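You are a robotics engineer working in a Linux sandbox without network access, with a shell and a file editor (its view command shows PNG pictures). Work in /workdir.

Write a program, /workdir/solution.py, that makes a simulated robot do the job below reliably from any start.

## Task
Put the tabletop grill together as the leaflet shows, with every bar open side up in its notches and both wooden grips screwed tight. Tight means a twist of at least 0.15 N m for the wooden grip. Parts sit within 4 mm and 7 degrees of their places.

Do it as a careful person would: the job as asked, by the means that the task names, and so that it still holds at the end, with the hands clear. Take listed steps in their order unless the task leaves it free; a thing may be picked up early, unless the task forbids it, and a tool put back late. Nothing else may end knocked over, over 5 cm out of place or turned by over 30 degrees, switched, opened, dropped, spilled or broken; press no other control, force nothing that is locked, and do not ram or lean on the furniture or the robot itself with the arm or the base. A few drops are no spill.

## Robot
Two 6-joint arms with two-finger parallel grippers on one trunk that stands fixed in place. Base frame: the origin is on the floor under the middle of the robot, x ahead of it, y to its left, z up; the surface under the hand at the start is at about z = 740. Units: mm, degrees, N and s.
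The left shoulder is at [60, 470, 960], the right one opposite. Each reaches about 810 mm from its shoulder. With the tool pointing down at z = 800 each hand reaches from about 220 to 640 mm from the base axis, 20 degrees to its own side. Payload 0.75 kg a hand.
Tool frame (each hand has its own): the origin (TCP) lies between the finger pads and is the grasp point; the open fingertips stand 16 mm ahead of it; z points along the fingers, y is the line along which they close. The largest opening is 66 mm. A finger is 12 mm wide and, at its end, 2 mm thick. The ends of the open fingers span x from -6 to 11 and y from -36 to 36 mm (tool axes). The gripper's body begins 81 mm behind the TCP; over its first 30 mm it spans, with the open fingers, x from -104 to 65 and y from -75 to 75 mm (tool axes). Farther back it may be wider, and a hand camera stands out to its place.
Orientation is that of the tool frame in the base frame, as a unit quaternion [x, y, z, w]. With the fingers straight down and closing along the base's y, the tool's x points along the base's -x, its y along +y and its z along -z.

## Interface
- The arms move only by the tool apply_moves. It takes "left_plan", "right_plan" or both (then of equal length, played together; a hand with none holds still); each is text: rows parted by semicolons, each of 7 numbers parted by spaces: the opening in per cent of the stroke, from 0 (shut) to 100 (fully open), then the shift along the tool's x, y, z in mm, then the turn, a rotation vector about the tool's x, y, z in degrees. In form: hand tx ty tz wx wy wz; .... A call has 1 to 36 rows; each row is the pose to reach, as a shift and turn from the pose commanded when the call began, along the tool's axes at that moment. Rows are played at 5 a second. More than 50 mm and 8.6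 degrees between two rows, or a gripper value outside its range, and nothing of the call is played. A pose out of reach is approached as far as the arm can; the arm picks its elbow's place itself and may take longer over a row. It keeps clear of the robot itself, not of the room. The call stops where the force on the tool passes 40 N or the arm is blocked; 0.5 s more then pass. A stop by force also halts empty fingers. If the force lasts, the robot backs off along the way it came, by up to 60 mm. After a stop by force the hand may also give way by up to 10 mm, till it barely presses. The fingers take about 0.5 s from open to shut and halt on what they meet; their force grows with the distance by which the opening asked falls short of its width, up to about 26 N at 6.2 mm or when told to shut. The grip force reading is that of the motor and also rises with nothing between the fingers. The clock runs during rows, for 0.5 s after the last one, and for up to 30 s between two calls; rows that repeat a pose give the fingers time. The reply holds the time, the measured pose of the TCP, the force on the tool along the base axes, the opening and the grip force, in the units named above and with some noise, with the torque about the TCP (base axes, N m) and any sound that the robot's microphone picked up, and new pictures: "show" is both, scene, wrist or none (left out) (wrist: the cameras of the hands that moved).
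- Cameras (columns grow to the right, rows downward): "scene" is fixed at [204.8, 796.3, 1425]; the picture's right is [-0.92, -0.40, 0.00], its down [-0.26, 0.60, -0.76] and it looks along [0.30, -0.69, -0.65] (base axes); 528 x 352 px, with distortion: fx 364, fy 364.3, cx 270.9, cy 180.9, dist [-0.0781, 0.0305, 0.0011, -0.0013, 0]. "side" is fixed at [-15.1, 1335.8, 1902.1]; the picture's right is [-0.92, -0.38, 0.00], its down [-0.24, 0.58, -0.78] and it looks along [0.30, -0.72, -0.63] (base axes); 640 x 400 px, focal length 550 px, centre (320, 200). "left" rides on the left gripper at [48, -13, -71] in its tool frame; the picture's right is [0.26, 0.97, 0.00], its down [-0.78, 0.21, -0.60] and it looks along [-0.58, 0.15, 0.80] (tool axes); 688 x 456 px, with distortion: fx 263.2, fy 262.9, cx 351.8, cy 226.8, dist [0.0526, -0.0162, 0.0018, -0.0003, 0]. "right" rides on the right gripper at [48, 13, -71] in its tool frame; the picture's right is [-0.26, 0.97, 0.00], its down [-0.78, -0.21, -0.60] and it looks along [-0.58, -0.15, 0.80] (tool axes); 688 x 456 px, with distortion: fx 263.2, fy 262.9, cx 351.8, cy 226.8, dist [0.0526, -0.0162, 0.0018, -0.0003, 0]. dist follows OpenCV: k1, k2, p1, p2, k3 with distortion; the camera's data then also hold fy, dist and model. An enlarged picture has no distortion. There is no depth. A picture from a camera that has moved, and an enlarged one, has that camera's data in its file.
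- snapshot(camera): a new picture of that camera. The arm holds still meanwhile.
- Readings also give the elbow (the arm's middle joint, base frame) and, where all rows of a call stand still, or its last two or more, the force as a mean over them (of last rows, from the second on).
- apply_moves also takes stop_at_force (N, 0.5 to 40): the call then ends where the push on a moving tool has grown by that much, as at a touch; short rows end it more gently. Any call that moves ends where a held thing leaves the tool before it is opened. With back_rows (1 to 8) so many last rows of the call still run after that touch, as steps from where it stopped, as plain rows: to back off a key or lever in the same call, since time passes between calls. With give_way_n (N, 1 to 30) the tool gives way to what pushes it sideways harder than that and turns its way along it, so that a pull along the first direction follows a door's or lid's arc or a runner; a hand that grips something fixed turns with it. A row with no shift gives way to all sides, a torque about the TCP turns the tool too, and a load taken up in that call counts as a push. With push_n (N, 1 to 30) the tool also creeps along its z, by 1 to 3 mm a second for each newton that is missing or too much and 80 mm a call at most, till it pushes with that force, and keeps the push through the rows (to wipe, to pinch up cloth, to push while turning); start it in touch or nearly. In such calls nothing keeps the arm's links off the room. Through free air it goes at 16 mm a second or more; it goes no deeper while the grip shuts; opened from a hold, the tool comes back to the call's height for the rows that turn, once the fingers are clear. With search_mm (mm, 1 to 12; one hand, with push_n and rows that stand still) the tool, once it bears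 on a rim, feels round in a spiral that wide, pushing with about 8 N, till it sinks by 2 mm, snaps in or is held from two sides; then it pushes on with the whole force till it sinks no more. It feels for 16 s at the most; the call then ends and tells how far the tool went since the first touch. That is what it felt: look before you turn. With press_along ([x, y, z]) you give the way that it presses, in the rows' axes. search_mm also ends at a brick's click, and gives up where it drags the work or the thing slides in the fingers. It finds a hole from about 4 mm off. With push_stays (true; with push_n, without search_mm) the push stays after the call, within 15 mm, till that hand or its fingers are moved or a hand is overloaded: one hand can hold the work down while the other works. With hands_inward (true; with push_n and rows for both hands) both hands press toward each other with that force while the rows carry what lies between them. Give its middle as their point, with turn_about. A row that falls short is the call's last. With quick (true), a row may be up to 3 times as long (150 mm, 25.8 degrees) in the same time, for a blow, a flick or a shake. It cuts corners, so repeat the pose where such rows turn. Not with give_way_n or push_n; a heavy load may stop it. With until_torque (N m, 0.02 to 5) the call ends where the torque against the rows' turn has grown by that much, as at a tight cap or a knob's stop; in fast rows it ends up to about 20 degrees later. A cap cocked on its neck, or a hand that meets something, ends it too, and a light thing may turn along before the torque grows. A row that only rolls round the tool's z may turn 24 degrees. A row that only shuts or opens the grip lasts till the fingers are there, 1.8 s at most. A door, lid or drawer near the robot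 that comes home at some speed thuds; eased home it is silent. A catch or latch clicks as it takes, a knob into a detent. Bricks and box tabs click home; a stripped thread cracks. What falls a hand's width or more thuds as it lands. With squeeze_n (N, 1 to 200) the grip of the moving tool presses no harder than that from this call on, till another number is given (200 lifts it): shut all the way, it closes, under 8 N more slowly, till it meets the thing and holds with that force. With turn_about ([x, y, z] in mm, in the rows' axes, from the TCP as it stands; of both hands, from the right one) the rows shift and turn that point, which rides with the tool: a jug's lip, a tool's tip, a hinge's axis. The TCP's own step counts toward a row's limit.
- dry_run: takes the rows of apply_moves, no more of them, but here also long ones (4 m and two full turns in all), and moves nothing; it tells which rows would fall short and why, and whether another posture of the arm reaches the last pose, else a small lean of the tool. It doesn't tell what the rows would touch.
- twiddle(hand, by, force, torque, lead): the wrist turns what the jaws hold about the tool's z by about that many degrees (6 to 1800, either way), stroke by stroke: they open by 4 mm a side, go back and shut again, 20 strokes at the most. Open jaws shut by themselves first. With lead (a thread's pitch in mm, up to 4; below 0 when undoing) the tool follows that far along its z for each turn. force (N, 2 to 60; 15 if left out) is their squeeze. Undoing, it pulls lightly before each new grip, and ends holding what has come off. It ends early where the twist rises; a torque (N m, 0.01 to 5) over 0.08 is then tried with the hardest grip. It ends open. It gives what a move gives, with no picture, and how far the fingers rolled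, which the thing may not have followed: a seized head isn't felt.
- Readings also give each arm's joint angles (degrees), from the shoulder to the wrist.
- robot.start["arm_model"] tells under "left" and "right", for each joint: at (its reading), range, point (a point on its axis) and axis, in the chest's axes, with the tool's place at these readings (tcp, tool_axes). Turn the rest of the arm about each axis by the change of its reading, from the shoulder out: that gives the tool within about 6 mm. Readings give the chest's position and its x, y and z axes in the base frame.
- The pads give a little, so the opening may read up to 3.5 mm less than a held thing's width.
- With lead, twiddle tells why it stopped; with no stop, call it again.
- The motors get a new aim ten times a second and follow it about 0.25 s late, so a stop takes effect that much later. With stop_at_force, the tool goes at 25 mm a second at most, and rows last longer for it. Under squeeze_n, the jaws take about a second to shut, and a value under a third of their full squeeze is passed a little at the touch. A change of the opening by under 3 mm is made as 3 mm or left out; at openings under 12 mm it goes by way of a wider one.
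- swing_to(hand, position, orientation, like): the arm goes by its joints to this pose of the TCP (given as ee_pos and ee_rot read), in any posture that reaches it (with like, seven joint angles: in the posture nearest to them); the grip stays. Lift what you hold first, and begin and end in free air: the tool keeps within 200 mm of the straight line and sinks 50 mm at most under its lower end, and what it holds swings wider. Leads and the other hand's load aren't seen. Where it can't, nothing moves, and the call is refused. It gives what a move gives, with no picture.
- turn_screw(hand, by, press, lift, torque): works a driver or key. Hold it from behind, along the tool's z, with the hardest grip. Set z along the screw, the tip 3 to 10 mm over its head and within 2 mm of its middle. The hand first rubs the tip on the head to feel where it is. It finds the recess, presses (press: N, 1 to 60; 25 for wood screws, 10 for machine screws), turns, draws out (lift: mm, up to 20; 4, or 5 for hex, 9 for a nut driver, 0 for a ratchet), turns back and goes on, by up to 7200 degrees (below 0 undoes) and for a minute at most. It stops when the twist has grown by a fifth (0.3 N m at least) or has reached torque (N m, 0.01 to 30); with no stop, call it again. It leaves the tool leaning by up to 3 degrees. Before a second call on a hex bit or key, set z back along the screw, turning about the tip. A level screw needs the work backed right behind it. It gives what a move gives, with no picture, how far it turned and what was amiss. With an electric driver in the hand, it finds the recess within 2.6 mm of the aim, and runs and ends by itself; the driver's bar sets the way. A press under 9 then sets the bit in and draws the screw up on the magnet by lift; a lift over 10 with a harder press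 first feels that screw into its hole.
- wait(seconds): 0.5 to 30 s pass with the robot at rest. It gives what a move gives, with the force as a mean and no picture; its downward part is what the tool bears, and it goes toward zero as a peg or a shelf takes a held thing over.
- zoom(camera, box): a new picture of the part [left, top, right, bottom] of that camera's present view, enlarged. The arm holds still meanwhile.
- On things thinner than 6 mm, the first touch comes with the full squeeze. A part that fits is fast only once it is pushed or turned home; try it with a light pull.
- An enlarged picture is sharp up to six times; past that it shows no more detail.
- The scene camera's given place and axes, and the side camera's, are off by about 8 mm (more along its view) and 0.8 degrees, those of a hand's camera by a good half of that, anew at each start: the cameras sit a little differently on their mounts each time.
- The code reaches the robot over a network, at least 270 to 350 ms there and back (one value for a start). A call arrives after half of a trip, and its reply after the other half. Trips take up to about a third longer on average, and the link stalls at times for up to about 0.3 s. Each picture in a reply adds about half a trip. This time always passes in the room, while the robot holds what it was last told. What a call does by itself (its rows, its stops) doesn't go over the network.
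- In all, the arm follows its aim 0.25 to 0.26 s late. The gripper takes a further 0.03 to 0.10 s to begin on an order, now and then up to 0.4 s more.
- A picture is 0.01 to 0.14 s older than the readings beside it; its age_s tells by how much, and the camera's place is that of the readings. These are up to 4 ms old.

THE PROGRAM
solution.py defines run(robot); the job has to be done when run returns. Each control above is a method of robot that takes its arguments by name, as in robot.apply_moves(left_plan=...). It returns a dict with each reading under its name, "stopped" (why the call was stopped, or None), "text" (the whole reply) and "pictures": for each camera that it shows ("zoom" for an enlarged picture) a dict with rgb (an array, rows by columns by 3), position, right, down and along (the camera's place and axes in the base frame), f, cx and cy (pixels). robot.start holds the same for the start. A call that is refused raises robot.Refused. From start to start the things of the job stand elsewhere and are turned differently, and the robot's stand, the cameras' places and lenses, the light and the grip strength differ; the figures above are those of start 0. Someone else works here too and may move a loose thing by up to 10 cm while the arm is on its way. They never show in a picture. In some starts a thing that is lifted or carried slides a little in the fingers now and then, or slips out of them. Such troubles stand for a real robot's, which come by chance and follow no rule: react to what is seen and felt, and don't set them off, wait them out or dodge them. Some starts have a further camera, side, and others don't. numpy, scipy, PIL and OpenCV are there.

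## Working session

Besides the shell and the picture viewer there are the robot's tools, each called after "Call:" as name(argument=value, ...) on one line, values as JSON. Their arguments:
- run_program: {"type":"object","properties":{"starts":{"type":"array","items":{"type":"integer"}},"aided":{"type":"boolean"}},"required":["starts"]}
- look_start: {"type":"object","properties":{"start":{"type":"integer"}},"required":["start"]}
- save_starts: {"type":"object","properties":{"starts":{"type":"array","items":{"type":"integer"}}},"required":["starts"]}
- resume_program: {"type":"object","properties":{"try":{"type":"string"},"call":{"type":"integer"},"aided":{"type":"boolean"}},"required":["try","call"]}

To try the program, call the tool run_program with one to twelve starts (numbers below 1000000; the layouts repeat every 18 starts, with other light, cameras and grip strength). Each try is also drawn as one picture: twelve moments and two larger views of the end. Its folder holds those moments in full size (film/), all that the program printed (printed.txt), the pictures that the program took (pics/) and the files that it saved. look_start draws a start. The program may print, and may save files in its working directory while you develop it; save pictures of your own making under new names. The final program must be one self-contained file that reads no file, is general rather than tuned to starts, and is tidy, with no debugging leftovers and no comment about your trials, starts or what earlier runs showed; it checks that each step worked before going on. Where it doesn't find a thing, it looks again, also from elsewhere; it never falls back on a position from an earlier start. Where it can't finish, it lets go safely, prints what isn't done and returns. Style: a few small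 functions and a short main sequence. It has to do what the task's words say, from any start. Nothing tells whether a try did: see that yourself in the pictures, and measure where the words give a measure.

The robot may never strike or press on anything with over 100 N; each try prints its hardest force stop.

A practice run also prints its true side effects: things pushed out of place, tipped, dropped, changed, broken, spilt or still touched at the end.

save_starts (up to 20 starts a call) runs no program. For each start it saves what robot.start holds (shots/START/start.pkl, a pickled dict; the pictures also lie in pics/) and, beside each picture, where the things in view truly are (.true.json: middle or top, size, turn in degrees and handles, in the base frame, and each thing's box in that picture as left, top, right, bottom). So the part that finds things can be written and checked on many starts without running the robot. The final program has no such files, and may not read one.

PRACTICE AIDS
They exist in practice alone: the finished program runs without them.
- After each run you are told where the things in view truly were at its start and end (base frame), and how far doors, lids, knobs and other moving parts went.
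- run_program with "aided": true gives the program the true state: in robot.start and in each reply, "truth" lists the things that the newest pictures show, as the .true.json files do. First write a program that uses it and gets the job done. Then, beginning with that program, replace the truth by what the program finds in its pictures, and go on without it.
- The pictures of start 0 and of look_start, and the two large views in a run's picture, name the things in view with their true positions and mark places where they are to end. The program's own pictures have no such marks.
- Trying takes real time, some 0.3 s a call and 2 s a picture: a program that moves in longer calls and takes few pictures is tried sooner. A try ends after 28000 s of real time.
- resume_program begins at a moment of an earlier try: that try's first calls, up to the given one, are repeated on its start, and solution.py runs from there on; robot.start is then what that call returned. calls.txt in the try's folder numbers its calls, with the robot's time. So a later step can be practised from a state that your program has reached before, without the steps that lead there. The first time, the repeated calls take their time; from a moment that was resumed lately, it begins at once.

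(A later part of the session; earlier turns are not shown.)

View /workdir/pics/m.png

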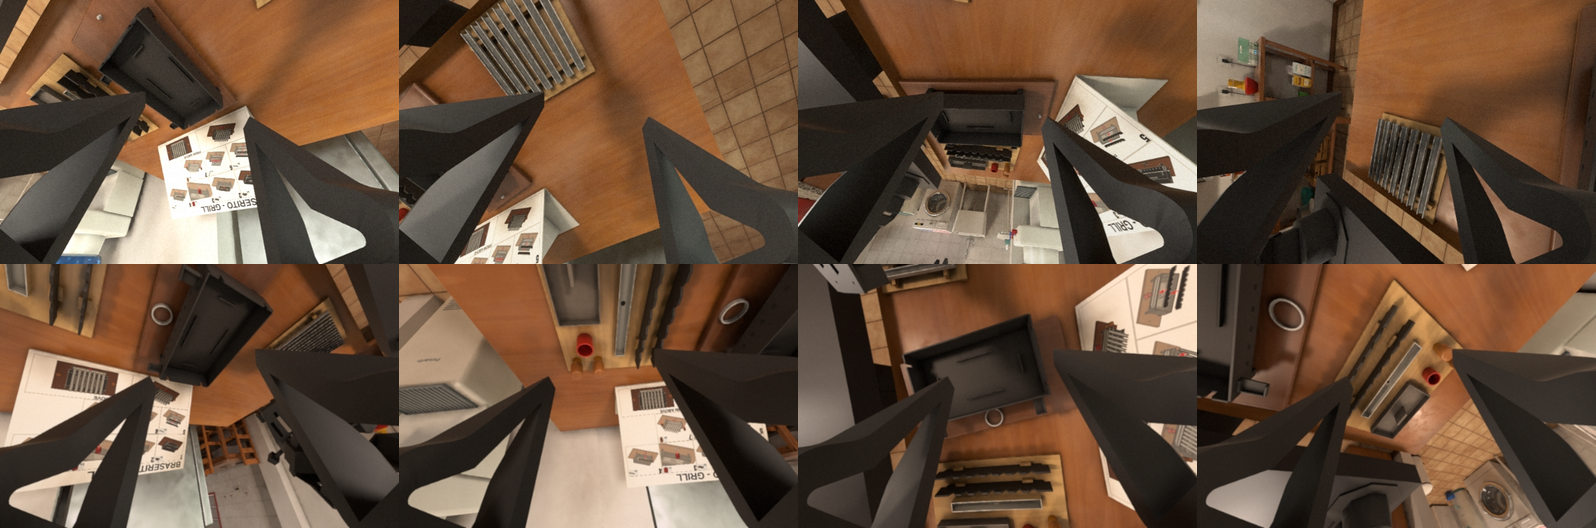

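```bash
cd /workdir; wc -l src/*; ls dev; cat dev/mk.sh; cat dev/hooks.py; cat src/a_geom.py src/b_shapes.py
```

```text
  128 src/a_geom.py
  166 src/b_shapes.py
  139 src/c_vision.py
  209 src/d_world.py
   55 src/e_parts.py
  189 src/f_search.py
  182 src/g_motion.py
  212 src/h_look.py
  104 src/i_plan.py
  192 src/j_skills.py
  110 src/k_drag.py
  128 src/l_job.py
   14 src/z_main.py
 1828 total
ba0.py
cal.pkl
close_run.py
common.py
e1.py
e2.py
e3.py
e4.py
e5.py
e6.py
fb0.py
fing.py
fits.pkl
hooks.py
hunt0.pkl
hunt1.pkl
lay.py
lg.sh
lib0.py
mk.sh
mont.py
parts0.py
plot.py
rp.py
src_018
src_019
sub.py
survey_run.py
sv.py
t.py
t1.py
t10.py
t11.py
t12.py
t13.py
t14.py
t15.py
t16.py
t17.py
t18.py
t19.py
t2.py
t20.py
t21.py
t22.py
t23.py
t24.py
t25.py
t26.py
t27.py
t28.py
t29.py
t3.py
t30.py
t31.py
t32.py
t33.py
t34.py
t35.py
t36.py
t37.py
t38.py
t39.py
t4.py
t5.py
t6.py
t6b.py
t7.py
t8.py
vis0.py
x1.py
x2.py
x3.py
#!/bin/bash
# mk.sh [extra files]: solution.py = sources + extras
cd /workdir; cat src/[a-z]_*.py "$@" > solution.py; python3 -c "
import ast;ast.parse(open('/workdir/solution.py').read())"; python3 -m pyflakes solution.py 2>/dev/null | head; wc -l solution.py


# ======== development hooks
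import pickle, time, traceback, os
np.set_printoptions(precision=2, suppress=True, linewidth=200)
LOG = open("log.txt", "w"); MOVES = []; DRAGS = []; STATE = {"n": 0, "t": 0, "pic": 0, "world": None, "cpu": time.process_time()}
def log(*a):
    print(f"[{STATE['n']:4d} {STATE['t']:5.0f}]", *a, file=LOG, flush=True)
def nm(t): return t.kind.name.split()[-1] + str(STATE["world"].things.index(t))
def rel(t):
    w = STATE["world"]
    if t.pose is None: return "lost"
    P = t.where(); c = carry(P, t.shape.middle[None])[0]
    s = f"c={c.round(1)} yaw={heading(P):.1f} tilt={np.degrees(np.arccos(min(1, P[2, 2]))):.1f}"
    if len(t.kind.seats) and w.box.pose is not None:
        st = step_of(inv(w.box.pose @ t.kind.seats[:, None] @ t.kind.spins).reshape(-1, 4, 4) @ P); k = (norm(st[:, 3:], axis=1) + norm(st[:, :3], axis=1) * .1).argmin()
        if norm(st[k, 3:]) < 60: s += f" seat{k // len(t.kind.spins)} {st[k]}"
    return s
class Spy:
    def __init__(self, robot): self.robot = robot; self.start = robot.start; self.Refused = robot.Refused
    def __getattr__(self, name):
        f = getattr(self.robot, name)
        def call(**k):
            r = f(**k); STATE["n"] += 1; STATE["t"] = r.get("time", STATE["t"]); STATE["last"] = r
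            if r.get("stopped"): log("STOPPED", name, r["stopped"])
            extra = [l for l in r["text"].splitlines() if l.strip() and not l.startswith(("time", "left_", "right_", "chest", "left joints", "right joints"))]
            if extra and name not in ("snapshot", "zoom"): log("  text", name, extra)
            if "truth" in r and r["truth"]: STATE["truth"] = r["truth"]
            return r
        return call
def wrap(name, before=None, after=None):
    f = globals()[name]
    def g(*a, **k):
        c = before(*a, **k) if before else None
        r = f(*a, **k)
        if after: after(r, c, *a, **k)
        return r
    globals()[name] = g
def draw(world, view, tag):
    pic = view.picture; im = np.ascontiguousarray((255 * (pic.rgb / 255.) ** (1 / 1.4)).astype(np.uint8))
    for t in world.known():
        M = world.relative(view, t)[0]
        for u in pic.project(carry(M, t.shape.points[visible(pic, t.shape, M, world.screens(view, t))])):
            cv2.circle(im, tuple(int(v) for v in np.round(u * 16)), 10, (0, 255, 255) if t.kind.grasps else (0, 255, 0), -1, cv2.LINE_AA, 4)
    cv2.putText(im, f"{view_id(view)} {view.arm.name} {tag}", (4, im.shape[0] - 8), 0, .6, (255, 255, 0), 2)
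    cv2.imwrite(f"v{view_id(view):04d}.jpg", im[..., ::-1], [cv2.IMWRITE_JPEG_QUALITY, 88])
def view_id(view): return view.picture.__dict__.setdefault("n", STATE["n"])
wrap("take_picture", after=lambda r, c, *a, **k: view_id(r))
_fit = World.fit; FITS = {}
def fit_(self, view, thing, spread):
    f = _fit(self, view, thing, spread)
    if f: FITS[thing] = (f, step_of(inv(self.relative(view, thing)[0] @ shift(*thing.shape.middle)) @ f.pose @ shift(*thing.shape.middle)))
    return f
World.fit = fit_
def observed(r, c, world, view, *a):
    log("  see", view_id(view), view.arm.name, f"f{view.picture.focal[0]:.0f}", " ".join(f"{nm(t)}{'' if t in r else '!'}:{f.count}/{f.quality:.2f}/{norm(g[3:]):.1f}" for t, (f, g) in FITS.items() if f.count > 25))
    for t in world.known():
        if t.holder: log("    held", nm(t), step_of(t.pose @ t.grasp.tool), rel(t), "sd", np.sqrt(world.doubt[t.slot, t.slot].diagonal()))
    draw(world, view, "")
wrap("observe", lambda *a: FITS.clear(), observed)
wrap("hunt", after=lambda r, c, w, t, trials, views, **k: (len(trials) and log("  hunt", nm(t), len(trials), rel(t)), r and t.kind.grasps and draw(w, views[-1], "hunt")))
def nudged(r, c, w, arm, tool, marks, *a):
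    e = carry(arm.tool(), marks) - carry(tool, marks); d = arm.tool()[:3, 3] - c
    log("    nudge", arm.name, "moved", d, "err", e.mean(0), f"max {norm(e[:, :2], axis=1).max():.1f} elbow {arm.q[2]:.0f} F", STATE["last"][arm.name + "_ft_force"])
wrap("nudge", lambda w, arm, *a: arm.tool()[:3, 3], nudged)
wrap("insert", lambda w, t, *a: log("insert", nm(t), rel(t)), lambda r, c, w, t, place, *a: log("inserted", round(r, 1), nm(t), step_of(inv(place) @ t.where())))
def followed(r, c, w, arm, path, **k):
    MOVES.append((arm.name, c[0], np.array(path), arm.sense.copy(), arm.aim.copy(), arm.q.copy(), bool(arm.held), k.get("onward", False)))
    if k.get("onward"): return
    e = step_of(inv(arm.tool(path[-1])) @ arm.tool()); log("    move", arm.name, len(path), "err", arm.tool(path[-1])[:3, :3] @ e[3:], f"{norm(e[:3]):.2f}", "dq", arm.q - path[-1], "F", STATE["last"][arm.name + "_ft_force"], "w", arm.width)
wrap("follow", lambda w, arm, path, **k: (arm.q.copy(), arm.sense.copy(), arm.aim.copy()), followed)
wrap("route", after=lambda r, c, w, t, goal, *a: log("route", nm(t), f"{r.cost:.1f}", r.arm.name, step_of(turn("y", 180) @ r.grasp.tool @ shift(4, 0, 16)).round(0), "goal" if r.final else f"relay {(r.board.pose @ r.place)[:3, 3].round()} {r.place[2, 2]:.1f}"))
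wrap("pick", lambda w, t, *a: log("pick", nm(t), rel(t)), lambda r, c, w, t, arm, *a: log("picked w", arm.width, step_of(t.pose @ t.grasp.tool)))
wrap("lower", lambda w, t, *a: log("lower", nm(t)))
wrap("leave", after=lambda r, c, w, t, *a: log("PUT", nm(t), rel(t)))
wrap("relocate", after=lambda r, c, w, t, *a: log("relocated", nm(t), rel(t)))
wrap("find", lambda w, ts: [log("FIND", nm(t), t.last) for t in ts if t.pose is None])
wrap("drag", lambda w, spot, target: (log("DRAG", spot[:2, 3], w.box.pose[:2, 3], heading(w.box.pose).round(1), "to", target[:2, 3], heading(target).round(1)), w.box.pose)[1],
     lambda r, c, w, spot, target: (DRAGS.append((spot, c, target, w.box.pose)), log("DRAGGED", w.box.pose[:2, 3], heading(w.box.pose).round(1), "short", shortfall(w, w.box.pose))))
def rolled(r, c, w, arm, angle, *a, **k):
    seat = min(w.box.pose @ WOODEN_GRIP.seats, key=lambda s: norm((s - arm.tool())[:3, 3])); T = inv(seat) @ arm.tool()
    log("  roll", arm.name, f"{c:.0f}->{arm.q[5] * arm.side:.0f} tcp", T[:3, 3], "w", arm.width, "T", arm.torque[2], "F", STATE["last"][arm.name + "_ft_force"])
wrap("roll", lambda w, arm, *a, **k: arm.q[5] * arm.side, rolled)
wrap("screw_tight", after=lambda r, c, w, t, *a: log("SCREWED", r))
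wrap("verify", lambda w, t, g, *a: log("VERIFY", nm(t), g[:3, 3], g[2, 2].round(2)), lambda r, c, w, t, *a: log("verified", r, rel(t)))
wrap("inspect", lambda w: log("INSPECT"))
wrap("put_back", lambda w, t: log("PUT_BACK", nm(t)))
wrap("let_go", lambda w, arm, *a: arm.held and log("let_go", rel(arm.held)))
wrap("survey", lambda w: STATE.update(world=w), lambda r, c, w: ([log("FOUND", nm(t), rel(t)) for t in w.things], [log(a.name, a.errors) for a in w.arms]))
_trouble = Trouble.__init__
def trouble_(self, *a): _trouble(self, *a); log("TROUBLE", *a)
Trouble.__init__ = trouble_
_run = run
def run(robot):
    try: _run(Spy(robot))
    except Exception: log(traceback.format_exc()); raise
    finally:
        pickle.dump(MOVES, open("moves.pkl", "wb")); pickle.dump(DRAGS, open("drags.pkl", "wb")); w = STATE["world"]
        for t in w.things: log("END", nm(t), rel(t))
        for a in w.arms: log(a.name, "trim", *a.trim)
        log("cpu", time.process_time() - STATE["cpu"])
"""Puts the tabletop grill together with two arms, guided by the hand cameras.

Every thing is a union of convex solids. Its edges are matched in the pictures, and one Kalman filter
keeps the places of the things together with the errors of the arms. Units: mm, degrees, N.
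"""
import collections
import contextlib
import copy
import functools
import itertools

import cv2
import numpy as np
from numpy.linalg import inv, norm, solve
from scipy import ndimage
from scipy.spatial import ConvexHull
from scipy.spatial.transform import Rotation

TABLE = 740.0
DEG = np.pi / 180
RANDOM = np.random.default_rng(0)

Fit = collections.namedtuple("Fit", "pose quality count information pull")


# ---------------------------------------------------------------- frames and arm kinematics

def shift(x=0.0, y=0.0, z=0.0):
    p = np.stack(np.broadcast_arrays(x, y, z), -1)
    T = np.tile(np.eye(4), p.shape[:-1] + (1, 1))
    T[..., :3, 3] = p
    return T


def turn(axis, degrees):
    a = np.radians(degrees)
    i, j = {"x": (1, 2), "y": (2, 0), "z": (0, 1)}[axis]
    T = np.tile(np.eye(4), np.shape(a) + (1, 1))
    T[..., i, i] = T[..., j, j] = np.cos(a)
    T[..., j, i], T[..., i, j] = np.sin(a), -np.sin(a)
    return T


def frame(step):
    """The frame for a rotation vector followed by a shift (six numbers)."""
    step = np.asarray(step, float)
    T = shift(*step.T[3:])
    T[..., :3, :3] = Rotation.from_rotvec(step[..., :3] * DEG).as_matrix()
    return T


def step_of(T):
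    return np.concatenate([Rotation.from_matrix(T[..., :3, :3]).as_rotvec() / DEG, T[..., :3, 3]], -1)


def adjoint(T):
    """Carries a small step from the axes of T into the axes that T is given in."""
    R = T[:3, :3]
    return np.block([[R, np.zeros((3, 3))], [np.cross(T[:3, 3], R.T).T * DEG, R]])


def carry(T, points):
    return points @ np.swapaxes(T[..., :3, :3], -1, -2) + T[..., None, :3, 3]


def unit(v):
    return v / (norm(v, axis=-1, keepdims=True) + 1e-12)


def heading(T):
    return np.degrees(np.arctan2(T[..., 1, 0], T[..., 0, 0]))


def grid(*axes):
    return [a.ravel() for a in np.meshgrid(*axes, indexing="ij")]


UPPER_ARM, FOREARM, HAND = np.array([59.55, 0, 300]), 300.0, 199.74
JOINT_LOW = np.array([-100, -95, 31, -168, 12, -170])
JOINT_HIGH = np.array([100, 68, 165, 168, 122, 170])


def shoulder(side):
    """side is 1 for the right arm and -1 for the left one."""
    return np.array([60, -470 * side, 960.0])


def links(side, q):
    """The frames after each of the six joints; the last one is the tool."""
    q = np.moveaxis(q, -1, 0)
    steps = [shift(*shoulder(side)) @ turn("z", side * q[0]), turn("y", q[1]), shift(*UPPER_ARM) @ turn("y", q[2]),
             shift(z=FOREARM) @ turn("z", side * q[3]), turn("y", q[4]), shift(z=HAND) @ turn("z", side * q[5])]
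    return list(itertools.accumulate(steps, np.matmul))


def forward(side, q):
    return links(side, q)[-1]


def jacobian(side, q):
    """Columns: the step in base axes that one degree of each joint makes."""
    axes = zip(links(side, q), (2, 1, 1, 2, 1, 2))
    return np.column_stack([adjoint(T)[:, k] * (side if k == 2 else 1) for T, k in axes])


def inverse(side, T):
    """Joint angles for tool poses; where these are out of reach the tool falls short, with the elbow past its limit."""
    x, y, z = np.moveaxis(T[..., :3, 3] - HAND * T[..., :3, 2] - shoulder(side), -1, 0)
    upper, crook = norm(UPPER_ARM), np.degrees(np.arctan2(UPPER_ARM[0], UPPER_ARM[2]))
    bend = np.arccos(np.clip((x * x + y * y + z * z - upper ** 2 - FOREARM ** 2) / (2 * upper * FOREARM), -1, 0.96))
    waist = np.degrees(np.arctan2(y, x))
    lean = np.degrees(np.arctan2(np.hypot(x, y), z) - np.arctan2(FOREARM * np.sin(bend), upper + FOREARM * np.cos(bend)))
    W = turn("y", -lean - bend / DEG) @ turn("z", -waist) @ T
    wrist = np.degrees([side * np.arctan2(W[..., 1, 2], W[..., 0, 2]), np.arccos(np.clip(W[..., 2, 2], -1, 1)),
                        side * np.arctan2(W[..., 2, 1], -W[..., 2, 0])])
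    return np.stack([side * waist, lean - crook, bend / DEG + crook, *wrist], -1)


def joint_room(q):
    """Degrees left to the nearest joint limit; negative beyond it."""
    return np.minimum(q - JOINT_LOW, JOINT_HIGH - q).min(-1)


def camera_mount(side):
    quaternion = (0.19172, 0.24915, -0.75234, -0.5789) if side > 0 else (0.24915, 0.19172, -0.5789, -0.75234)
    return frame([*Rotation.from_quat(quaternion).as_rotvec() / DEG, 48.2, 12.6 * side, -70.8])


# ---------------------------------------------------------------- shapes

def block(xs, ys, zs):
    return np.column_stack(grid(xs, ys, zs)).astype(float)


def prism(outline, ends, axis):
    return np.concatenate([np.insert(np.array(outline, float), axis, end, 1) for end in ends])


def circle(x, y, z, radius, count=24):
    a = np.linspace(0, 2 * np.pi, count + 1)
    return np.column_stack([x + radius * np.cos(a), y + radius * np.sin(a), np.full(count + 1, z)])


def lathe(x, y, profile, count=24):
    return np.concatenate([circle(x, y, z, radius, count)[1:] for radius, z in profile])


def mirrored(solids, axis):
    return solids + [s * np.where(np.arange(3) == axis, -1, 1) for s in solids]


def skin(solids, spacing):
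    """Points spread over the edges and faces of convex solids."""
    points = []
    for solid in solids:
        for triangle in solid[ConvexHull(solid).simplices]:
            n = int(norm(triangle - np.roll(triangle, 1, 0), axis=1).max() / spacing * 1.5) + 1
            points.append(np.array([(i, j, n - i - j) for i in range(n + 1) for j in range(n + 1 - i)]) @ triangle / n)
    corners = np.concatenate(solids)
    points = np.concatenate(points)
    return np.concatenate([corners, points[np.unique(np.round(points / spacing), axis=0, return_index=True)[1]]])


def facets(corners):
    """The planes of a convex solid, and its edges as rows of two ends and two normals."""
    hull = ConvexHull(corners)
    normals, edges = hull.equations[:, :3], []
    for i, k in np.ndindex(hull.neighbors.shape):
        j = hull.neighbors[i, k]
        if i < j and normals[i] @ normals[j] < 0.9999:
            edges.append([*corners[np.delete(hull.simplices[i], k)], normals[i], normals[j]])
    return np.unique(hull.equations.round(5) + 0.0, axis=0), edges


class Shape:
    """A union of convex solids with sample points on its edges and drawn lines, those of rare directions first."""

    def __init__(self, solids, lines=(), spacing=4.0, outlined=None):
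        self.solids, self.lines = solids, list(lines)
        planes, edges = zip(*map(facets, solids))
        self.planes, self.firsts = np.concatenate(planes), np.cumsum([0] + [len(p) for p in planes[:-1]])
        self.corners = np.concatenate(solids)
        self.low, self.high = self.corners.min(0), self.corners.max(0)
        self.middle, self.radius = (self.low + self.high) / 2, norm(self.high - self.low) / 2
        drawn = [[a, b, np.zeros(3), np.zeros(3)] for line in lines for a, b in zip(line, line[1:])]
        edges = np.array(sum(edges[:outlined], drawn))
        counts = np.maximum(1, np.round(norm(edges[:, 1] - edges[:, 0], axis=1) / spacing)).astype(int)
        a, b, n1, n2 = np.repeat(edges, counts, 0).transpose(1, 0, 2)
        points = a + (b - a) * np.concatenate([(np.arange(n) + 0.5) / n for n in counts])[:, None]
        along, smooth = unit(b - a), (n1 * n2).sum(1) > 0.8
        buried = np.mean([self.distance(points + 0.3 * (np.cos(t) * n1 + np.sin(t) * np.cross(along, n1))) < 0
                          for t in (np.arange(16) + 0.5) * np.pi / 8], 0)
        keep = np.flatnonzero((buried < np.where(smooth, 0.55, 0.43)) | ~n1.any(1))
        common = (along[keep] @ (along[keep].T @ along[keep]) * along[keep]).sum(1)
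        keep = keep[np.argsort(RANDOM.random(len(keep)) * common ** 0.7)]
        self.points, self.along, self.n1, self.n2, self.smooth = (v[keep] for v in (points, along, n1, n2, smooth))

    def skin(self):
        return skin(self.solids, 5)

    def heights(self, points):
        return points @ self.planes[:, :3].T + self.planes[:, 3]

    def distance(self, points):
        """About how far points lie outside the shape; negative inside."""
        return np.maximum.reduceat(self.heights(points), self.firsts, -1).min(-1)

    def hides(self, points, eye, grow=-0.12):
        height = self.heights(points)
        rise = self.heights(eye) - height
        rise[abs(rise) < 1e-9] = 1e-9
        t = (grow - height) / rise
        enter = np.maximum.reduceat(np.where(rise < 0, t, 0), self.firsts, 1)
        leave = np.minimum.reduceat(np.where(rise > 0, t, 1), self.firsts, 1)
        return (np.maximum(enter, 0) < np.minimum(leave, 1)).any(1)

    def seen_from(self, eye):
        """Indices of the edge points that show; a rounded surface has an edge only on its outline."""
        ray = eye - self.points
        shown = np.flatnonzero(~self.smooth | ((ray * self.n1).sum(1) * (ray * self.n2).sum(1) < 0))
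        return shown[~self.hides(self.points[shown], eye)]


def tray(x, y, floor, top, wall):
    return ([block((-x, x), (-y, y), floor)] + mirrored([block((-x, x), (y - wall, y), (floor[1], top))], 1)
            + mirrored([block((x - wall, x), (wall - y, y - wall), (floor[1], top))], 0))


def firebox_shape():
    """Origin: on the table under the middle of the board, which stands on feet. The ring is toward -y."""
    end = tray(122, 72, (46, 50), 95, 3)[:3] + mirrored([block((-40, 40), (39, 42), (50, 57))], 1)
    half = [block((119, 122), (-69, 69), (50, 80)), block((86.5, 89.5), (-20, 20), (50, 57)),
            prism([(-47.4, 80), (47.4, 80), (47.4, 92), (44.4, 95), (-44.4, 95), (-47.4, 92)], (119, 122), 0),
            block((90, 109.3), (-102.8, -72), (75.3, 78.3)), block((90, 109.3), (-102.8, -100), (78.3, 85)),
            block((90, 109.3), (-75, -72), (78.3, 85)), block((106.5, 109.3), (-100, -75), (78.3, 85))]
    half += mirrored([prism([(52.6, 80), (69, 80), (69, 95), (55.6, 95), (52.6, 92)], (119, 122), 0),
                      block((105, 119), (55, 69), (17, 46))], 1)
    box = [s + (0, 17.5, 0) for s in end + mirrored(half, 0)]
    board = [block((-1, 1), (-1, 1), (0, 5)), block((-190, 190), (-102.5, 102.5), (5, 17)), lathe(0, -78.5, [(20.8, 17), (20.8, 26)])]
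    studs = mirrored([lathe(168, 0, [(3, 17), (3, 29.5)], 12)], 0)
    return Shape(board + box + studs, [circle(0, -78.5, 26, 17.7)])


def bearer_shape():
    teeth = [prism([(x, 28), (x + 30, 28), (x + 21, 37), (x + 9, 37)], (-2, 2), 1) for x in range(-90, 90, 30)]
    ends = mirrored([prism([(90, 28), (130, 28), (130, 37), (99, 37)], (-2, 2), 1)], 0)
    return Shape([block((-117.5, 117.5), (-2, 2), (0, 8.3)), block((-130, 130), (-2, 2), (8.3, 28))] + teeth + ends)


def bar_shape():
    flank, wall = [(0, 0), (8, 8), (6.7, 8.5), (0, 1.8)], [(8, 8), (8, 17.5), (6.7, 17.5), (6.7, 8.5)]
    lugs = mirrored([prism([(38.3, 1), (47, 1), (47, -1), (44, -4.3), (38.3, -4.3)], (-1.2, 1.2), 1)], 0)
    return Shape(mirrored([prism(flank, (-88, 88), 0), prism(wall, (-88, 88), 0)], 1) + lugs, spacing=3)


def board_shape():
    holders = [block((68, 92), (y + 2.9 * s, y + 8.6 * s), (8, 19.5)) for y in (56, 94) for s in (1, -1)]
    pegs = [lathe(125, y, [(2.3, 8), (2.3, 16)], 12) for y in (-35, -85)]
    return Shape([block((-160, 160), (-112.5, 112.5), (0, 8))] + mirrored(holders, 0) + pegs, outlined=1)


def rack_shape():
    teeth = [prism([(y, 14.5), (y + 30, 14.5), (y + 22.5, 22), (y + 7.5, 22)], (56, 64), 0) for y in range(-90, 90, 30)]
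    teeth += mirrored([prism([(90, 14.5), (106, 14.5), (106, 22), (97.5, 22)], (56, 64), 0)], 1)
    rails = mirrored([block((56, 64), (-106, 106), (8, 14.5))] + teeth, 0)
    return Shape([block((-105, 105), (-112.5, 112.5), (0, 8))] + rails, outlined=1)


def gripper_solids(width):
    sections = [(16, -1, 9, 0, 2), (-36, -21, 19, 5, 25), (-50, -27, 32, 7, 30), (-81, -27, 24, 7, 30)]
    finger = np.concatenate([block((x0, x1), (width / 2 + y0, width / 2 + y1), [z]) for z, x0, x1, y0, y1 in sections])
    return mirrored([finger], 1) + [
        block((-27, 24), (-75, 75), (-111, -81)), block((-32, 32), (-35, 35), (-215, -111)),
        prism([(-104, -95), (-62, -113), (-72, -136), (-114, -118)], (-23, 23), 1),
        prism([(40, -76), (60, -62), (72, -80), (52, -94)], (-27, 27), 1)]


def finger_shape():
    """The clear edges of the open fingers, which show how the hand camera sits on its mount."""
    ends = [((7.3, 33.2, 15.8), (0.7, 33, 15.7)), ((-1.5, 33.2, 13.6), (-25.7, 40.1, -47.7)),
            ((1, 35.5, -4.7), (-15.8, 40.2, -50.1)), ((3, 35.7, -5.7), (9.1, 39.3, -39.1)),
            ((9.2, 35.6, 14.3), (17.2, 54.8, -28.4))]
    return Shape(gripper_solids(66)[3:4], mirrored([np.linspace(a, b, 2) for a, b in ends], 1), 1.5)


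FIREBOX, BEARER, BAR, BOARD, RACK = firebox_shape(), bearer_shape(), bar_shape(), board_shape(), rack_shape()
PAN = Shape(tray(85, 37.5, (0, 2), 19.5, 2) + [block((-18.5, 18.5), (-2.8, 2.8), (2, 37.5))], spacing=3)
GUTTER = Shape(tray(105, 11, (0, 1.6), 16.5, 1.6), [circle(0, 0, 1.6, 3.7, 40)], 3)
CUP = Shape([lathe(0, 0, [(14.5, 0), (16.3, 0.8), (17, 2.5), (17, 34)])], [circle(0, 0, 34, 14.3)], 2)
GRIP = Shape([lathe(0, 0, [(11, 0), (11, 12)]),
              lathe(0, 0, [(11, 12), (13, 13.8), (13.8, 16.5), (13.8, 45), (13.1, 47.5), (11.3, 49.3), (8.8, 50)])], spacing=2)
```

```bash
cd /workdir; cat src/c_vision.py src/d_world.py src/e_parts.py
```

```text
# ---------------------------------------------------------------- pictures

class Picture:
    """A hand camera's picture without distortion. Poses given to it are in the camera's axes."""

    def __init__(self, data):
        rgb, size = data["rgb"], data["rgb"].shape[1::-1]
        lens = np.array([[data["f"], 0, data["cx"]], [0, data.get("fy", data["f"]), data["cy"]], [0, 0, 1]])
        if "dist" in data:
            straight = cv2.getOptimalNewCameraMatrix(lens, np.array(data["dist"]), size, 0)[0]
            rgb, lens = cv2.undistort(rgb, lens, np.array(data["dist"]), None, straight), straight
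        self.rgb, self.size, self.focal, self.centre = rgb, np.array(size), lens.diagonal()[:2], lens[:2, 2]
        self.log = cv2.GaussianBlur(np.log(rgb.astype(np.float32) + 20), (0, 0), 0.8)
        self.fields = {}

    def project(self, points):
        return self.focal * points[..., :2] / np.maximum(points[..., 2:], 1) + self.centre

    def shows(self, points, border=4):
        pixels = self.project(points)
        return (points[..., 2] > 20) & (pixels > border).all(-1) & (pixels < self.size - 1 - border).all(-1)

    def at(self, image, pixels, border=cv2.BORDER_CONSTANT):
        """Reads an image at a table of pixels."""
        parts = np.array_split(pixels.astype(np.float32), 1 + len(pixels) // 30000)
        return np.concatenate([cv2.remap(image, part, None, cv2.INTER_LINEAR, borderMode=border) for part in parts])

    def normals(self, points, along):
        tangent = unit(self.project(points + 0.1 * along) - self.project(points))
        return tangent[..., ::-1] * (-1, 1)

    def field(self, blur):
        """How clearly an edge runs through each pixel, as a vector at twice the angle of its normal."""
        if not self.fields:
            gx, gy = (cv2.Sobel(self.log, cv2.CV_32F, *order) / 4 for order in ((1, 0), (0, 1)))
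            doubled = np.dstack([(gx * gx - gy * gy).sum(2), (2 * gx * gy).sum(2)])
            self.fields[0] = unit(doubled) * np.clip((np.sqrt(norm(doubled, axis=2, keepdims=True)) - 0.03) / 0.2, 0, 1)
        if blur not in self.fields:
            self.fields[blur] = cv2.GaussianBlur(self.fields[0], (0, 0), blur)
        return self.fields[blur]

    def without(self, pixels):
        """A copy that is blind to the edges at these pixels."""
        blind, mask = copy.copy(self), np.zeros(self.size[::-1], np.uint8)
        mask[tuple(np.round(pixels).astype(int).T[::-1])] = 1
        blind.fields = {0: self.field(0) * (1 - cv2.dilate(mask, np.ones((5, 5), np.uint8)))[..., None]}
        return blind

    def rate(self, pixels, normals, blur):
        """For each row of pixels, how well the picture's edges agree with the given normals."""
        doubled = np.stack([normals[..., 0] ** 2 - normals[..., 1] ** 2, 2 * normals.prod(-1)], -1)
        return (self.at(self.field(blur), pixels) * doubled.astype(np.float32)).sum(-1).mean(-1)

    def tint(self, points, weights):
        """How well the colours at each row of points suit a thing, from -1 to 1."""
        colours = self.at(self.log, self.project(points))
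        return (np.clip(colours @ weights[:3] + weights[3], -1, 1) * self.shows(points)).mean(-1)

    def nearest_edges(self, pixels, normals, reach):
        """How far along its normal each pixel's nearest edge lies, and how clear it is (0 to 1)."""
        steps = np.arange(-reach - 2, reach + 3)
        across = pixels[:, None] + normals[:, None] * steps[:, None]
        profile = np.mean([self.at(self.log, across + t * normals[:, None, ::-1] * (1, -1), cv2.BORDER_REPLICATE)
                           for t in (-3, -1.5, 0, 1.5, 3)], 0)
        slope = norm(profile[:, 2:] - profile[:, :-2], axis=2)
        peaks = (slope[:, 1:-1] >= slope[:, :-2]) & (slope[:, 1:-1] > slope[:, 2:])
        best = (np.minimum(slope[:, 1:-1], 0.3) * peaks * np.exp(-2 * (steps[2:-2] / reach) ** 2)).argmax(1)
        rows = np.arange(len(best))
        a, b, c = (slope[rows, best + k] for k in range(3))
        offset = steps[2:-2][best] + np.clip(0.5 * (a - c) / (a - 2 * b + c - 1e-9), -0.5, 0.5)
        return offset, np.clip((b - 0.025) / 0.1, 0, 1) * peaks[rows, best]

    def slopes(self, pose, points):
        """How the pixels of a shape's points move with a small step of the shape."""
        moved = carry(pose @ frame(1e-3 * np.eye(6)), points)
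        return np.moveaxis(self.project(moved) - self.project(carry(pose, points)), 0, -1) * 1e3


def unhidden(picture, points, screens):
    """Indices of the points that the picture shows; screens are (shape, pose, margin) that may hide them."""
    shown = np.flatnonzero(picture.shows(points))
    for screen, place, margin in screens:
        own, eye = carry(inv(place), points[shown]), inv(place)[:3, 3]
        near = np.flatnonzero(norm(np.cross(unit(own - eye), screen.middle - eye), axis=1) < screen.radius + margin)
        if len(near):
            shown = np.delete(shown, near[screen.hides(own[near], eye, margin)])
    return shown


def visible(picture, shape, pose, screens):
    shown = shape.seen_from(inv(pose)[:3, 3])
    return shown[unhidden(picture, carry(pose, shape.points[shown]), screens)]


def sweep(picture, shape, shown, pose, doubt):
    """Tries many poses drawn with the covariance doubt, then ever closer round the best ones."""
    shown = shown[:160]
    points, root = carry(pose, shape.points[shown]), np.linalg.cholesky(doubt)
    pixels, normals = picture.project(points), picture.normals(points, shape.along[shown] @ pose[:3, :3].T)
    moves = (picture.slopes(pose, shape.points[shown]) @ root).astype(np.float32)
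    spread = np.sqrt((moves ** 2).sum((1, 2)).mean())
    draws, scale = np.zeros((1, 6)), 1.3
    while scale * spread > 0.5:
        blur = np.clip(np.round(scale * spread / 3) / 2, 0.5, 4)
        children = np.repeat(draws, (int(min(3000, 300 * spread)) if len(draws) == 1 else 750) // len(draws), 0)
        draws = np.concatenate([draws, children + scale * RANDOM.normal(size=children.shape)])
        shifted = pixels + (draws.astype(np.float32) @ moves.reshape(-1, 6).T).reshape(len(draws), -1, 2)
        score = picture.rate(shifted, normals, blur)
        score -= 0.006 * abs(score.max()) * (draws ** 2).sum(1)
        draws, scale = draws[np.argsort(-score)[:25]], scale * 0.45
    return pose @ frame(root @ draws[0]), norm(moves @ draws[0], axis=1).mean()


def align(picture, shape, pose, doubt, screens=()):
    """Fits a shape's edges near a pose; None where too little of it shows."""
    start, prior, moved = pose, inv(doubt), np.inf
    for share in (1, 0.15, 0):
        if moved > 2:
            shown = visible(picture, shape, pose, screens)
        if len(shown) < 12:
            return None
        if share and moved > 8:
            pose, moved = sweep(picture, shape, shown, pose, share * doubt)
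    for reach in (4, 3, 3):
        points = carry(pose, shape.points[shown])
        normals = picture.normals(points, shape.along[shown] @ pose[:3, :3].T)
        offset, clarity = picture.nearest_edges(picture.project(points), normals, reach)
        J = np.einsum("ni,nij->nj", normals, picture.slopes(pose, shape.points[shown]))
        scale = picture.focal[0] / points[:, 2]
        trust, step = clarity * np.minimum(1, 0.6 * scale) / (6 + scale ** 2), np.zeros(6)
        for _ in range(3):
            weight = trust / (1 + ((offset - J @ step) / (0.4 * reach)) ** 2) ** 2
            information, pull = J.T @ (J * weight[:, None]), J.T @ (weight * offset)
            step = solve(information + prior, pull - prior @ step_of(inv(start) @ pose))
        pose = pose @ frame(step)
    met = clarity * (abs(offset - J @ step) < 1 + 0.15 * scale)
    return Fit(pose, met.mean(), len(shown), information, pull - information @ step)


# ---------------------------------------------------------------- what is known of arms and things

FINGERS = finger_shape()
OPEN = 66.0


@functools.lru_cache(None)
def gripper_shape(width, solids=None):
    return Shape(gripper_solids(width)[:solids], spacing=50)


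def variance(spread):
    return np.diag(np.square(np.array(spread, float)))


class Arm:
    """An arm's readings and errors: offsets of its six joints, of its base and of its camera."""

    def __init__(self, name, start):
        self.name, self.side = name, 1 if name == "right" else -1
        self.errors, self.slot, self.mount = np.zeros(18), None, camera_mount(self.side)
        self.aim, self.sense, self.trim, self.opening, self.held = None, np.zeros(6), np.zeros((2, 6)), OPEN, None
        self.adrift = False
        self.sample = Picture(start["pictures"][name])
        self.read(start)
        self.bias = (self.given_tool(start["pictures"][name]) - forward(self.side, self.q))[:3, 3]

    def read(self, reply):
        """The joint readings are coarse, so the finer reading of the tool's place sharpens them."""
        q = np.delete(reply[self.name + "_joint angles"], 2)
        tcp = forward(self.side, q)[:3, 3]
        J = (adjoint(shift(*-tcp)) @ jacobian(self.side, q))[3:]
        self.q = q + np.linalg.pinv(J) @ (reply[self.name + "_ee_pos"] - tcp)
        self.width, self.torque = reply[self.name + "_grip_width"], reply[self.name + "_torque"]

    def given_tool(self, data):
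        axes = Rotation.from_matrix(np.column_stack([data["right"], data["down"], data["along"]]))
        return frame([*axes.as_rotvec() / DEG, *data["position"]]) @ inv(self.mount)

    def base(self):
        return shift(*shoulder(self.side)) @ frame(self.errors[6:12]) @ shift(*-shoulder(self.side))

    def tool(self, q=None):
        """Where the tool truly is at these joint readings."""
        return self.base() @ forward(self.side, (self.q if q is None else q) + self.errors[:6])

    def joints(self, tool):
        """The joint readings at which the tool truly is at this pose."""
        return inverse(self.side, inv(self.base()) @ tool) - self.errors[:6]

    def lens(self):
        return self.mount @ frame(self.errors[12:])

    def tool_slopes(self, q):
        return np.hstack([jacobian(self.side, q + self.errors[:6]), adjoint(shift(*shoulder(self.side))), np.zeros((6, 6))])

    def first_doubt(self):
        """The hand may be turned by some degrees against its reading, but is shifted by some millimetres only."""
        doubt = variance([1.2, 0.8, 0.8, 2.5, 2, 2.5, 0.15, 0.15, 0.05, 2, 2, 1.2, 0.5, 0.5, 0.5, 4, 4, 8])
        middle = shift(400, -100 * self.side, 800)
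        G = (adjoint(inv(middle)) @ self.tool_slopes(inverse(self.side, middle @ turn("y", 180))))[3:]
        return inv(inv(doubt) + G.T @ G / 5 ** 2)


class Thing:
    """pose is in the base frame, in the tool's axes while an arm holds the thing, and None while it is lost."""

    def __init__(self, kind):
        self.kind, self.shape = kind, kind.shape
        self.pose, self.holder, self.grasp, self.slot, self.tight = None, None, None, None, False
        self.last, self.source, self.failures = (450, 0), None, 0

    def where(self):
        return self.holder.tool() @ self.pose if self.holder else self.pose

    def bears(self, poses):
        return (abs(inv(self.pose) @ poses)[..., :2, 3] < self.shape.high[:2]).all(-1)

    def lose(self):
        if self.pose is not None:
            self.last = tuple(self.where()[:2, 3])
        if self.holder:
            self.holder.held = None
        self.pose, self.holder, self.tight = None, None, False


View = collections.namedtuple("View", "picture arm q width")


def camera_of(view):
    return view.arm.tool(view.q) @ view.arm.lens()


class World:
    """A Kalman filter over the errors of both arms and the poses of all things."""

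    def __init__(self, robot, arms, things):
        self.robot, self.arms, self.things, self.barriers, self.table = robot, arms, things, [], None
        self.box, self.board, self.rack = things[:3]
        self.tries = collections.Counter()
        ends = np.cumsum([18] * len(arms) + [6] * len(things))
        for member, first, end in zip(arms + things, [0, *ends], ends):
            member.slot = slice(first, end)
        self.doubt = np.eye(ends[-1])
        for arm in arms:
            self.doubt[arm.slot, arm.slot] = arm.first_doubt()

    def known(self, *but):
        return [thing for thing in self.things if thing.pose is not None and thing not in but]

    def riders(self, board):
        """The parts that stand on a board, or in the firebox."""
        parts = [thing for thing in self.known() if thing.kind.grasps and not thing.holder and not board.kind.grasps]
        return [part for part in parts if board.bears(part.pose)]

    def other(self, arm):
        return self.arms[arm is self.arms[0]]

    def save(self):
        return self.doubt.copy(), [arm.errors.copy() for arm in self.arms], [thing.pose for thing in self.things]

    def restore(self, saved):
        self.doubt = saved[0].copy()
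        for arm, errors in zip(self.arms, saved[1]):
            arm.errors = errors.copy()
        for thing, pose in zip(self.things, saved[2]):
            thing.pose = pose

    def put(self, thing, pose, spread):
        """Starts anew on a thing's pose; spread is along the base's axes, or the tool's for a held thing."""
        thing.pose = pose
        self.doubt[thing.slot] = self.doubt[:, thing.slot] = 0
        self.doubt[thing.slot, thing.slot] = self.own_axes(thing, spread)

    def loosen(self, thing, spread):
        """Allows that a thing has moved, together with what stands on it."""
        G = np.zeros((len(self.doubt), 6))
        for other in [thing] + self.riders(thing):
            G[other.slot] = adjoint(inv(other.pose) @ thing.pose)
        self.doubt += G @ self.own_axes(thing, spread) @ G.T

    def drift(self, arm, travelled):
        """An arm's errors are not quite the same in another posture."""
        joints = slice(arm.slot.start, arm.slot.start + 6)
        self.doubt[joints, joints] += variance([0.03, 0.04, 0.04, 0.1, 0.1, 0.1]) * min(1, travelled.max() / 40)

    def own_axes(self, thing, spread):
        middle = carry(thing.pose, thing.shape.middle[None])[0]
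        A = adjoint(inv(thing.pose) @ shift(*middle))
        return A @ variance(spread) @ A.T

    def relative(self, view, thing):
        """A thing's pose in a view, and how it depends on all unknowns."""
        camera, G = camera_of(view), np.zeros((6, len(self.doubt)))
        place = view.arm.tool(view.q) @ thing.pose if thing.holder is view.arm else thing.where()
        A = adjoint(inv(place))
        G[:, thing.slot] = np.eye(6)
        G[:, view.arm.slot][:, 12:] = -A @ adjoint(camera)
        if thing.holder is not view.arm:
            G[:, view.arm.slot] -= A @ view.arm.tool_slopes(view.q)
            if thing.holder:
                G[:, thing.holder.slot] += A @ thing.holder.tool_slopes(thing.holder.q)
        return inv(camera) @ place, G

    def screens(self, view, thing):
        """Whatever may stand between the camera and a thing."""
        back = inv(camera_of(view))
        hands = [(gripper_shape(round(view.width), 2), inv(view.arm.lens()), 1.0)]
        hands += [(gripper_shape(round(arm.width)), back @ arm.tool(), 3.0) for arm in self.arms if arm is not view.arm]
        return hands + [(other.shape, back @ other.where(), -0.3) for other in self.known(thing)]

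    def fit(self, view, thing, spread):
        pose, G = self.relative(view, thing)
        doubt = G @ self.doubt @ G.T + self.own_axes(thing, spread)
        return align(view.picture, thing.shape, pose, doubt, self.screens(view, thing))

    def learn(self, view, thing, fit, spread=None):
        """Takes a fit in. One that contradicts what was known shows that the thing has moved by up to spread."""
        H, noise, total = fit.information, self.own_axes(thing, (0.05, 0.05, 0.05, 0.2, 0.2, 0.2)), 0
        pose, G = self.relative(view, thing)
        gap = step_of(inv(pose) @ fit.pose)
        if spread and gap @ solve(np.eye(6) + H @ (G @ self.doubt @ G.T + noise), H @ gap) > 20:
            self.loosen(thing, spread)
        for _ in range(3):
            gain = self.doubt @ G.T @ inv(np.eye(6) + H @ (G @ self.doubt @ G.T + noise))
            change = gain @ (fit.pull + H @ (gap + (G * total).sum(1))) - total
            total = total + change
            for arm in self.arms:
                arm.errors += change[arm.slot]
            for other in self.known():
                other.pose = other.pose @ frame(change[other.slot])
            shrink = gain @ H @ G @ self.doubt
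            pose, G = self.relative(view, thing)
            gap = step_of(inv(pose) @ fit.pose)
        self.doubt -= (shrink + shrink.T) / 2

    def learn_mount(self, arm, pictures):
        """The fingers alone stay sharp in the mean of an arm's pictures."""
        picture = copy.copy(pictures[0])
        picture.log, picture.fields = np.log(np.mean([np.exp(p.log) for p in pictures], 0)), {}
        mount = slice(arm.slot.start + 12, arm.slot.stop)
        A = adjoint(arm.mount)
        fit = max((align(picture, FINGERS, inv(arm.mount @ shift(z=z)), A @ self.doubt[mount, mount] @ A.T)
                   for z in (-8, 0, 8)), key=lambda fit: fit.quality)
        arm.errors[12:] = step_of(inv(fit.pose @ arm.mount))
        self.doubt[mount, mount] = variance((0.25, 0.25, 0.25, 0.35, 0.35, 0.4))
        return fit.quality > 0.65


# ---------------------------------------------------------------- the parts and their places

Kind = collections.namedtuple("Kind", "name shape tint core least stances spins grasps seats", defaults=[(), ()])
Grasp = collections.namedtuple("Grasp", "tool opening width cost")

GREY, RED, AMBER = np.array([-6, 0, 6, 2.3]), np.array([3, -3, 0, -1.9]), np.array([2, 0, -2, -0.9])
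ONE_WAY, BOTH_WAYS, ALL_ROUND = turn("z", [0]), turn("z", [0, 180]), turn("z", np.arange(0, 360, 15))
RACK_SEATS, HOLDER_SEATS, PEG_SEATS = shift(0, np.arange(-90, 91, 30), 14.5), shift(0, [56, 94], 8), shift(125, [-35, -85], 8)


def loaded(carrier, part, seats):
    return Shape(carrier.solids + [carry(seat, solid) for seat in seats for solid in part.solids], spacing=6)


def pinches(offsets, ys, z, opening, width, cost=0):
    """Grasps across a long part with the fingertips at height z; the hand may lean along the part."""
    return [Grasp(shift(x, y, z) @ turn("y", 180 + lean) @ shift(-4, 0, -16), opening, width,
                  cost + (lean / 25) ** 2 + 1.5 * (x / max(1, *offsets)) ** 2)
            for x in offsets for y in ys for lean in range(-40, 41, 8)]


def round_grasps(z, depth, leans, opening, width):
    """Grasps across a round part's axis at height z, with the fingertips depth beyond that point."""
    return [Grasp(shift(z=z) @ turn("y", 180 + lean) @ shift(-3 * (lean != 0), 0, depth - 16), opening, width, 0)
            for lean in leans]


def along(half, y, z):
    return block(np.linspace(-half, half, 8 // len(y)), y, [z])


BOX = Kind("firebox", FIREBOX, GREY, along(100, (-30, 65), 60), 0.5, ONE_WAY, ONE_WAY)
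PARTS_BOARD = Kind("parts board", loaded(BOARD, BEARER, HOLDER_SEATS), GREY, along(110, (56, 94), 26), 0.4, ONE_WAY, ONE_WAY)
BAR_RACK = Kind("bar rack", loaded(RACK, BAR, RACK_SEATS), GREY, along(70, (-60, 60), 24), 0.4, ONE_WAY, BOTH_WAYS)
COAL_PAN = Kind("coal pan", PAN, GREY, along(72, (-25, 25), 10), 0.52, ONE_WAY, BOTH_WAYS,
                pinches((-8, 0, 8), [0], 20, 22, 5.6), shift([0], 17.5, 50))
GREASE_CUP = Kind("grease cup", CUP, RED, block((-9, 9), (-9, 9), (8, 26)), 0.25, turn("y", [0, 90]), ALL_ROUND,
                  round_grasps(26, 6, (0, 12, -12, 24, -24, 36, -36), 46, 34) + round_grasps(17, 6, (45, -45, 90, -90), 46, 34),
                  shift([0], -78.5, 19))
GREASE_GUTTER = Kind("grease gutter", GUTTER, GREY, along(95, [0], 8), 0.55, turn("x", [0, 90]), BOTH_WAYS,
                     pinches((-40, -20, 0, 20, 40), (-10.2, 10.2), 6, 11, 1.6), shift([0], -70, 78.3))
NOTCHED_BEARER = Kind("bearer", BEARER, GREY, along(115, [0], 18), 0.42, turn("x", [0, 90]), BOTH_WAYS,
                      pinches((-30, -15, 0, 15, 30), [0], 14, 18, 4) + pinches((-30, -15, 15, 30), [0], 20, 14, 4, 2),
                      shift(0, [67.5, -32.5], 72))
GRILL_BAR = Kind("bar", BAR, GREY, along(80, [0], 9), 0.55, turn("x", [0, 61, 90, 180]), BOTH_WAYS,
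                 pinches((-30, -15, 0, 15, 30), [0], 8.5, 24, 16) + pinches((-20, 0, 20), (-7.35, 7.35), 9, 11, 1.3, 8),
                 shift(np.arange(-90, 91, 30), 17.5, 100) @ turn("z", 90))
WOODEN_GRIP = Kind("wooden grip", GRIP, AMBER, block((-6, 6), (-6, 6), (6, 40)), 0.55, turn("y", [0, 90]), ALL_ROUND,
                   round_grasps(43, 6, [0], 38, 27.6) + round_grasps(36, 7, (25, -25, 40, -40, 50, -50, 65, -65, 90, -90), 38, 27.6)
                   + round_grasps(28, 7, (115, -115, 135, -135), 38, 27.6)
                   + [Grasp(shift(z=25) @ turn("x", 90) @ shift(-3, 0, -9), 62, 50, 2)],
                   shift([-168, 168], 0, 19))
LEAFLET_ORDER = (COAL_PAN, GREASE_CUP, GREASE_GUTTER, NOTCHED_BEARER, GRILL_BAR, WOODEN_GRIP)
```

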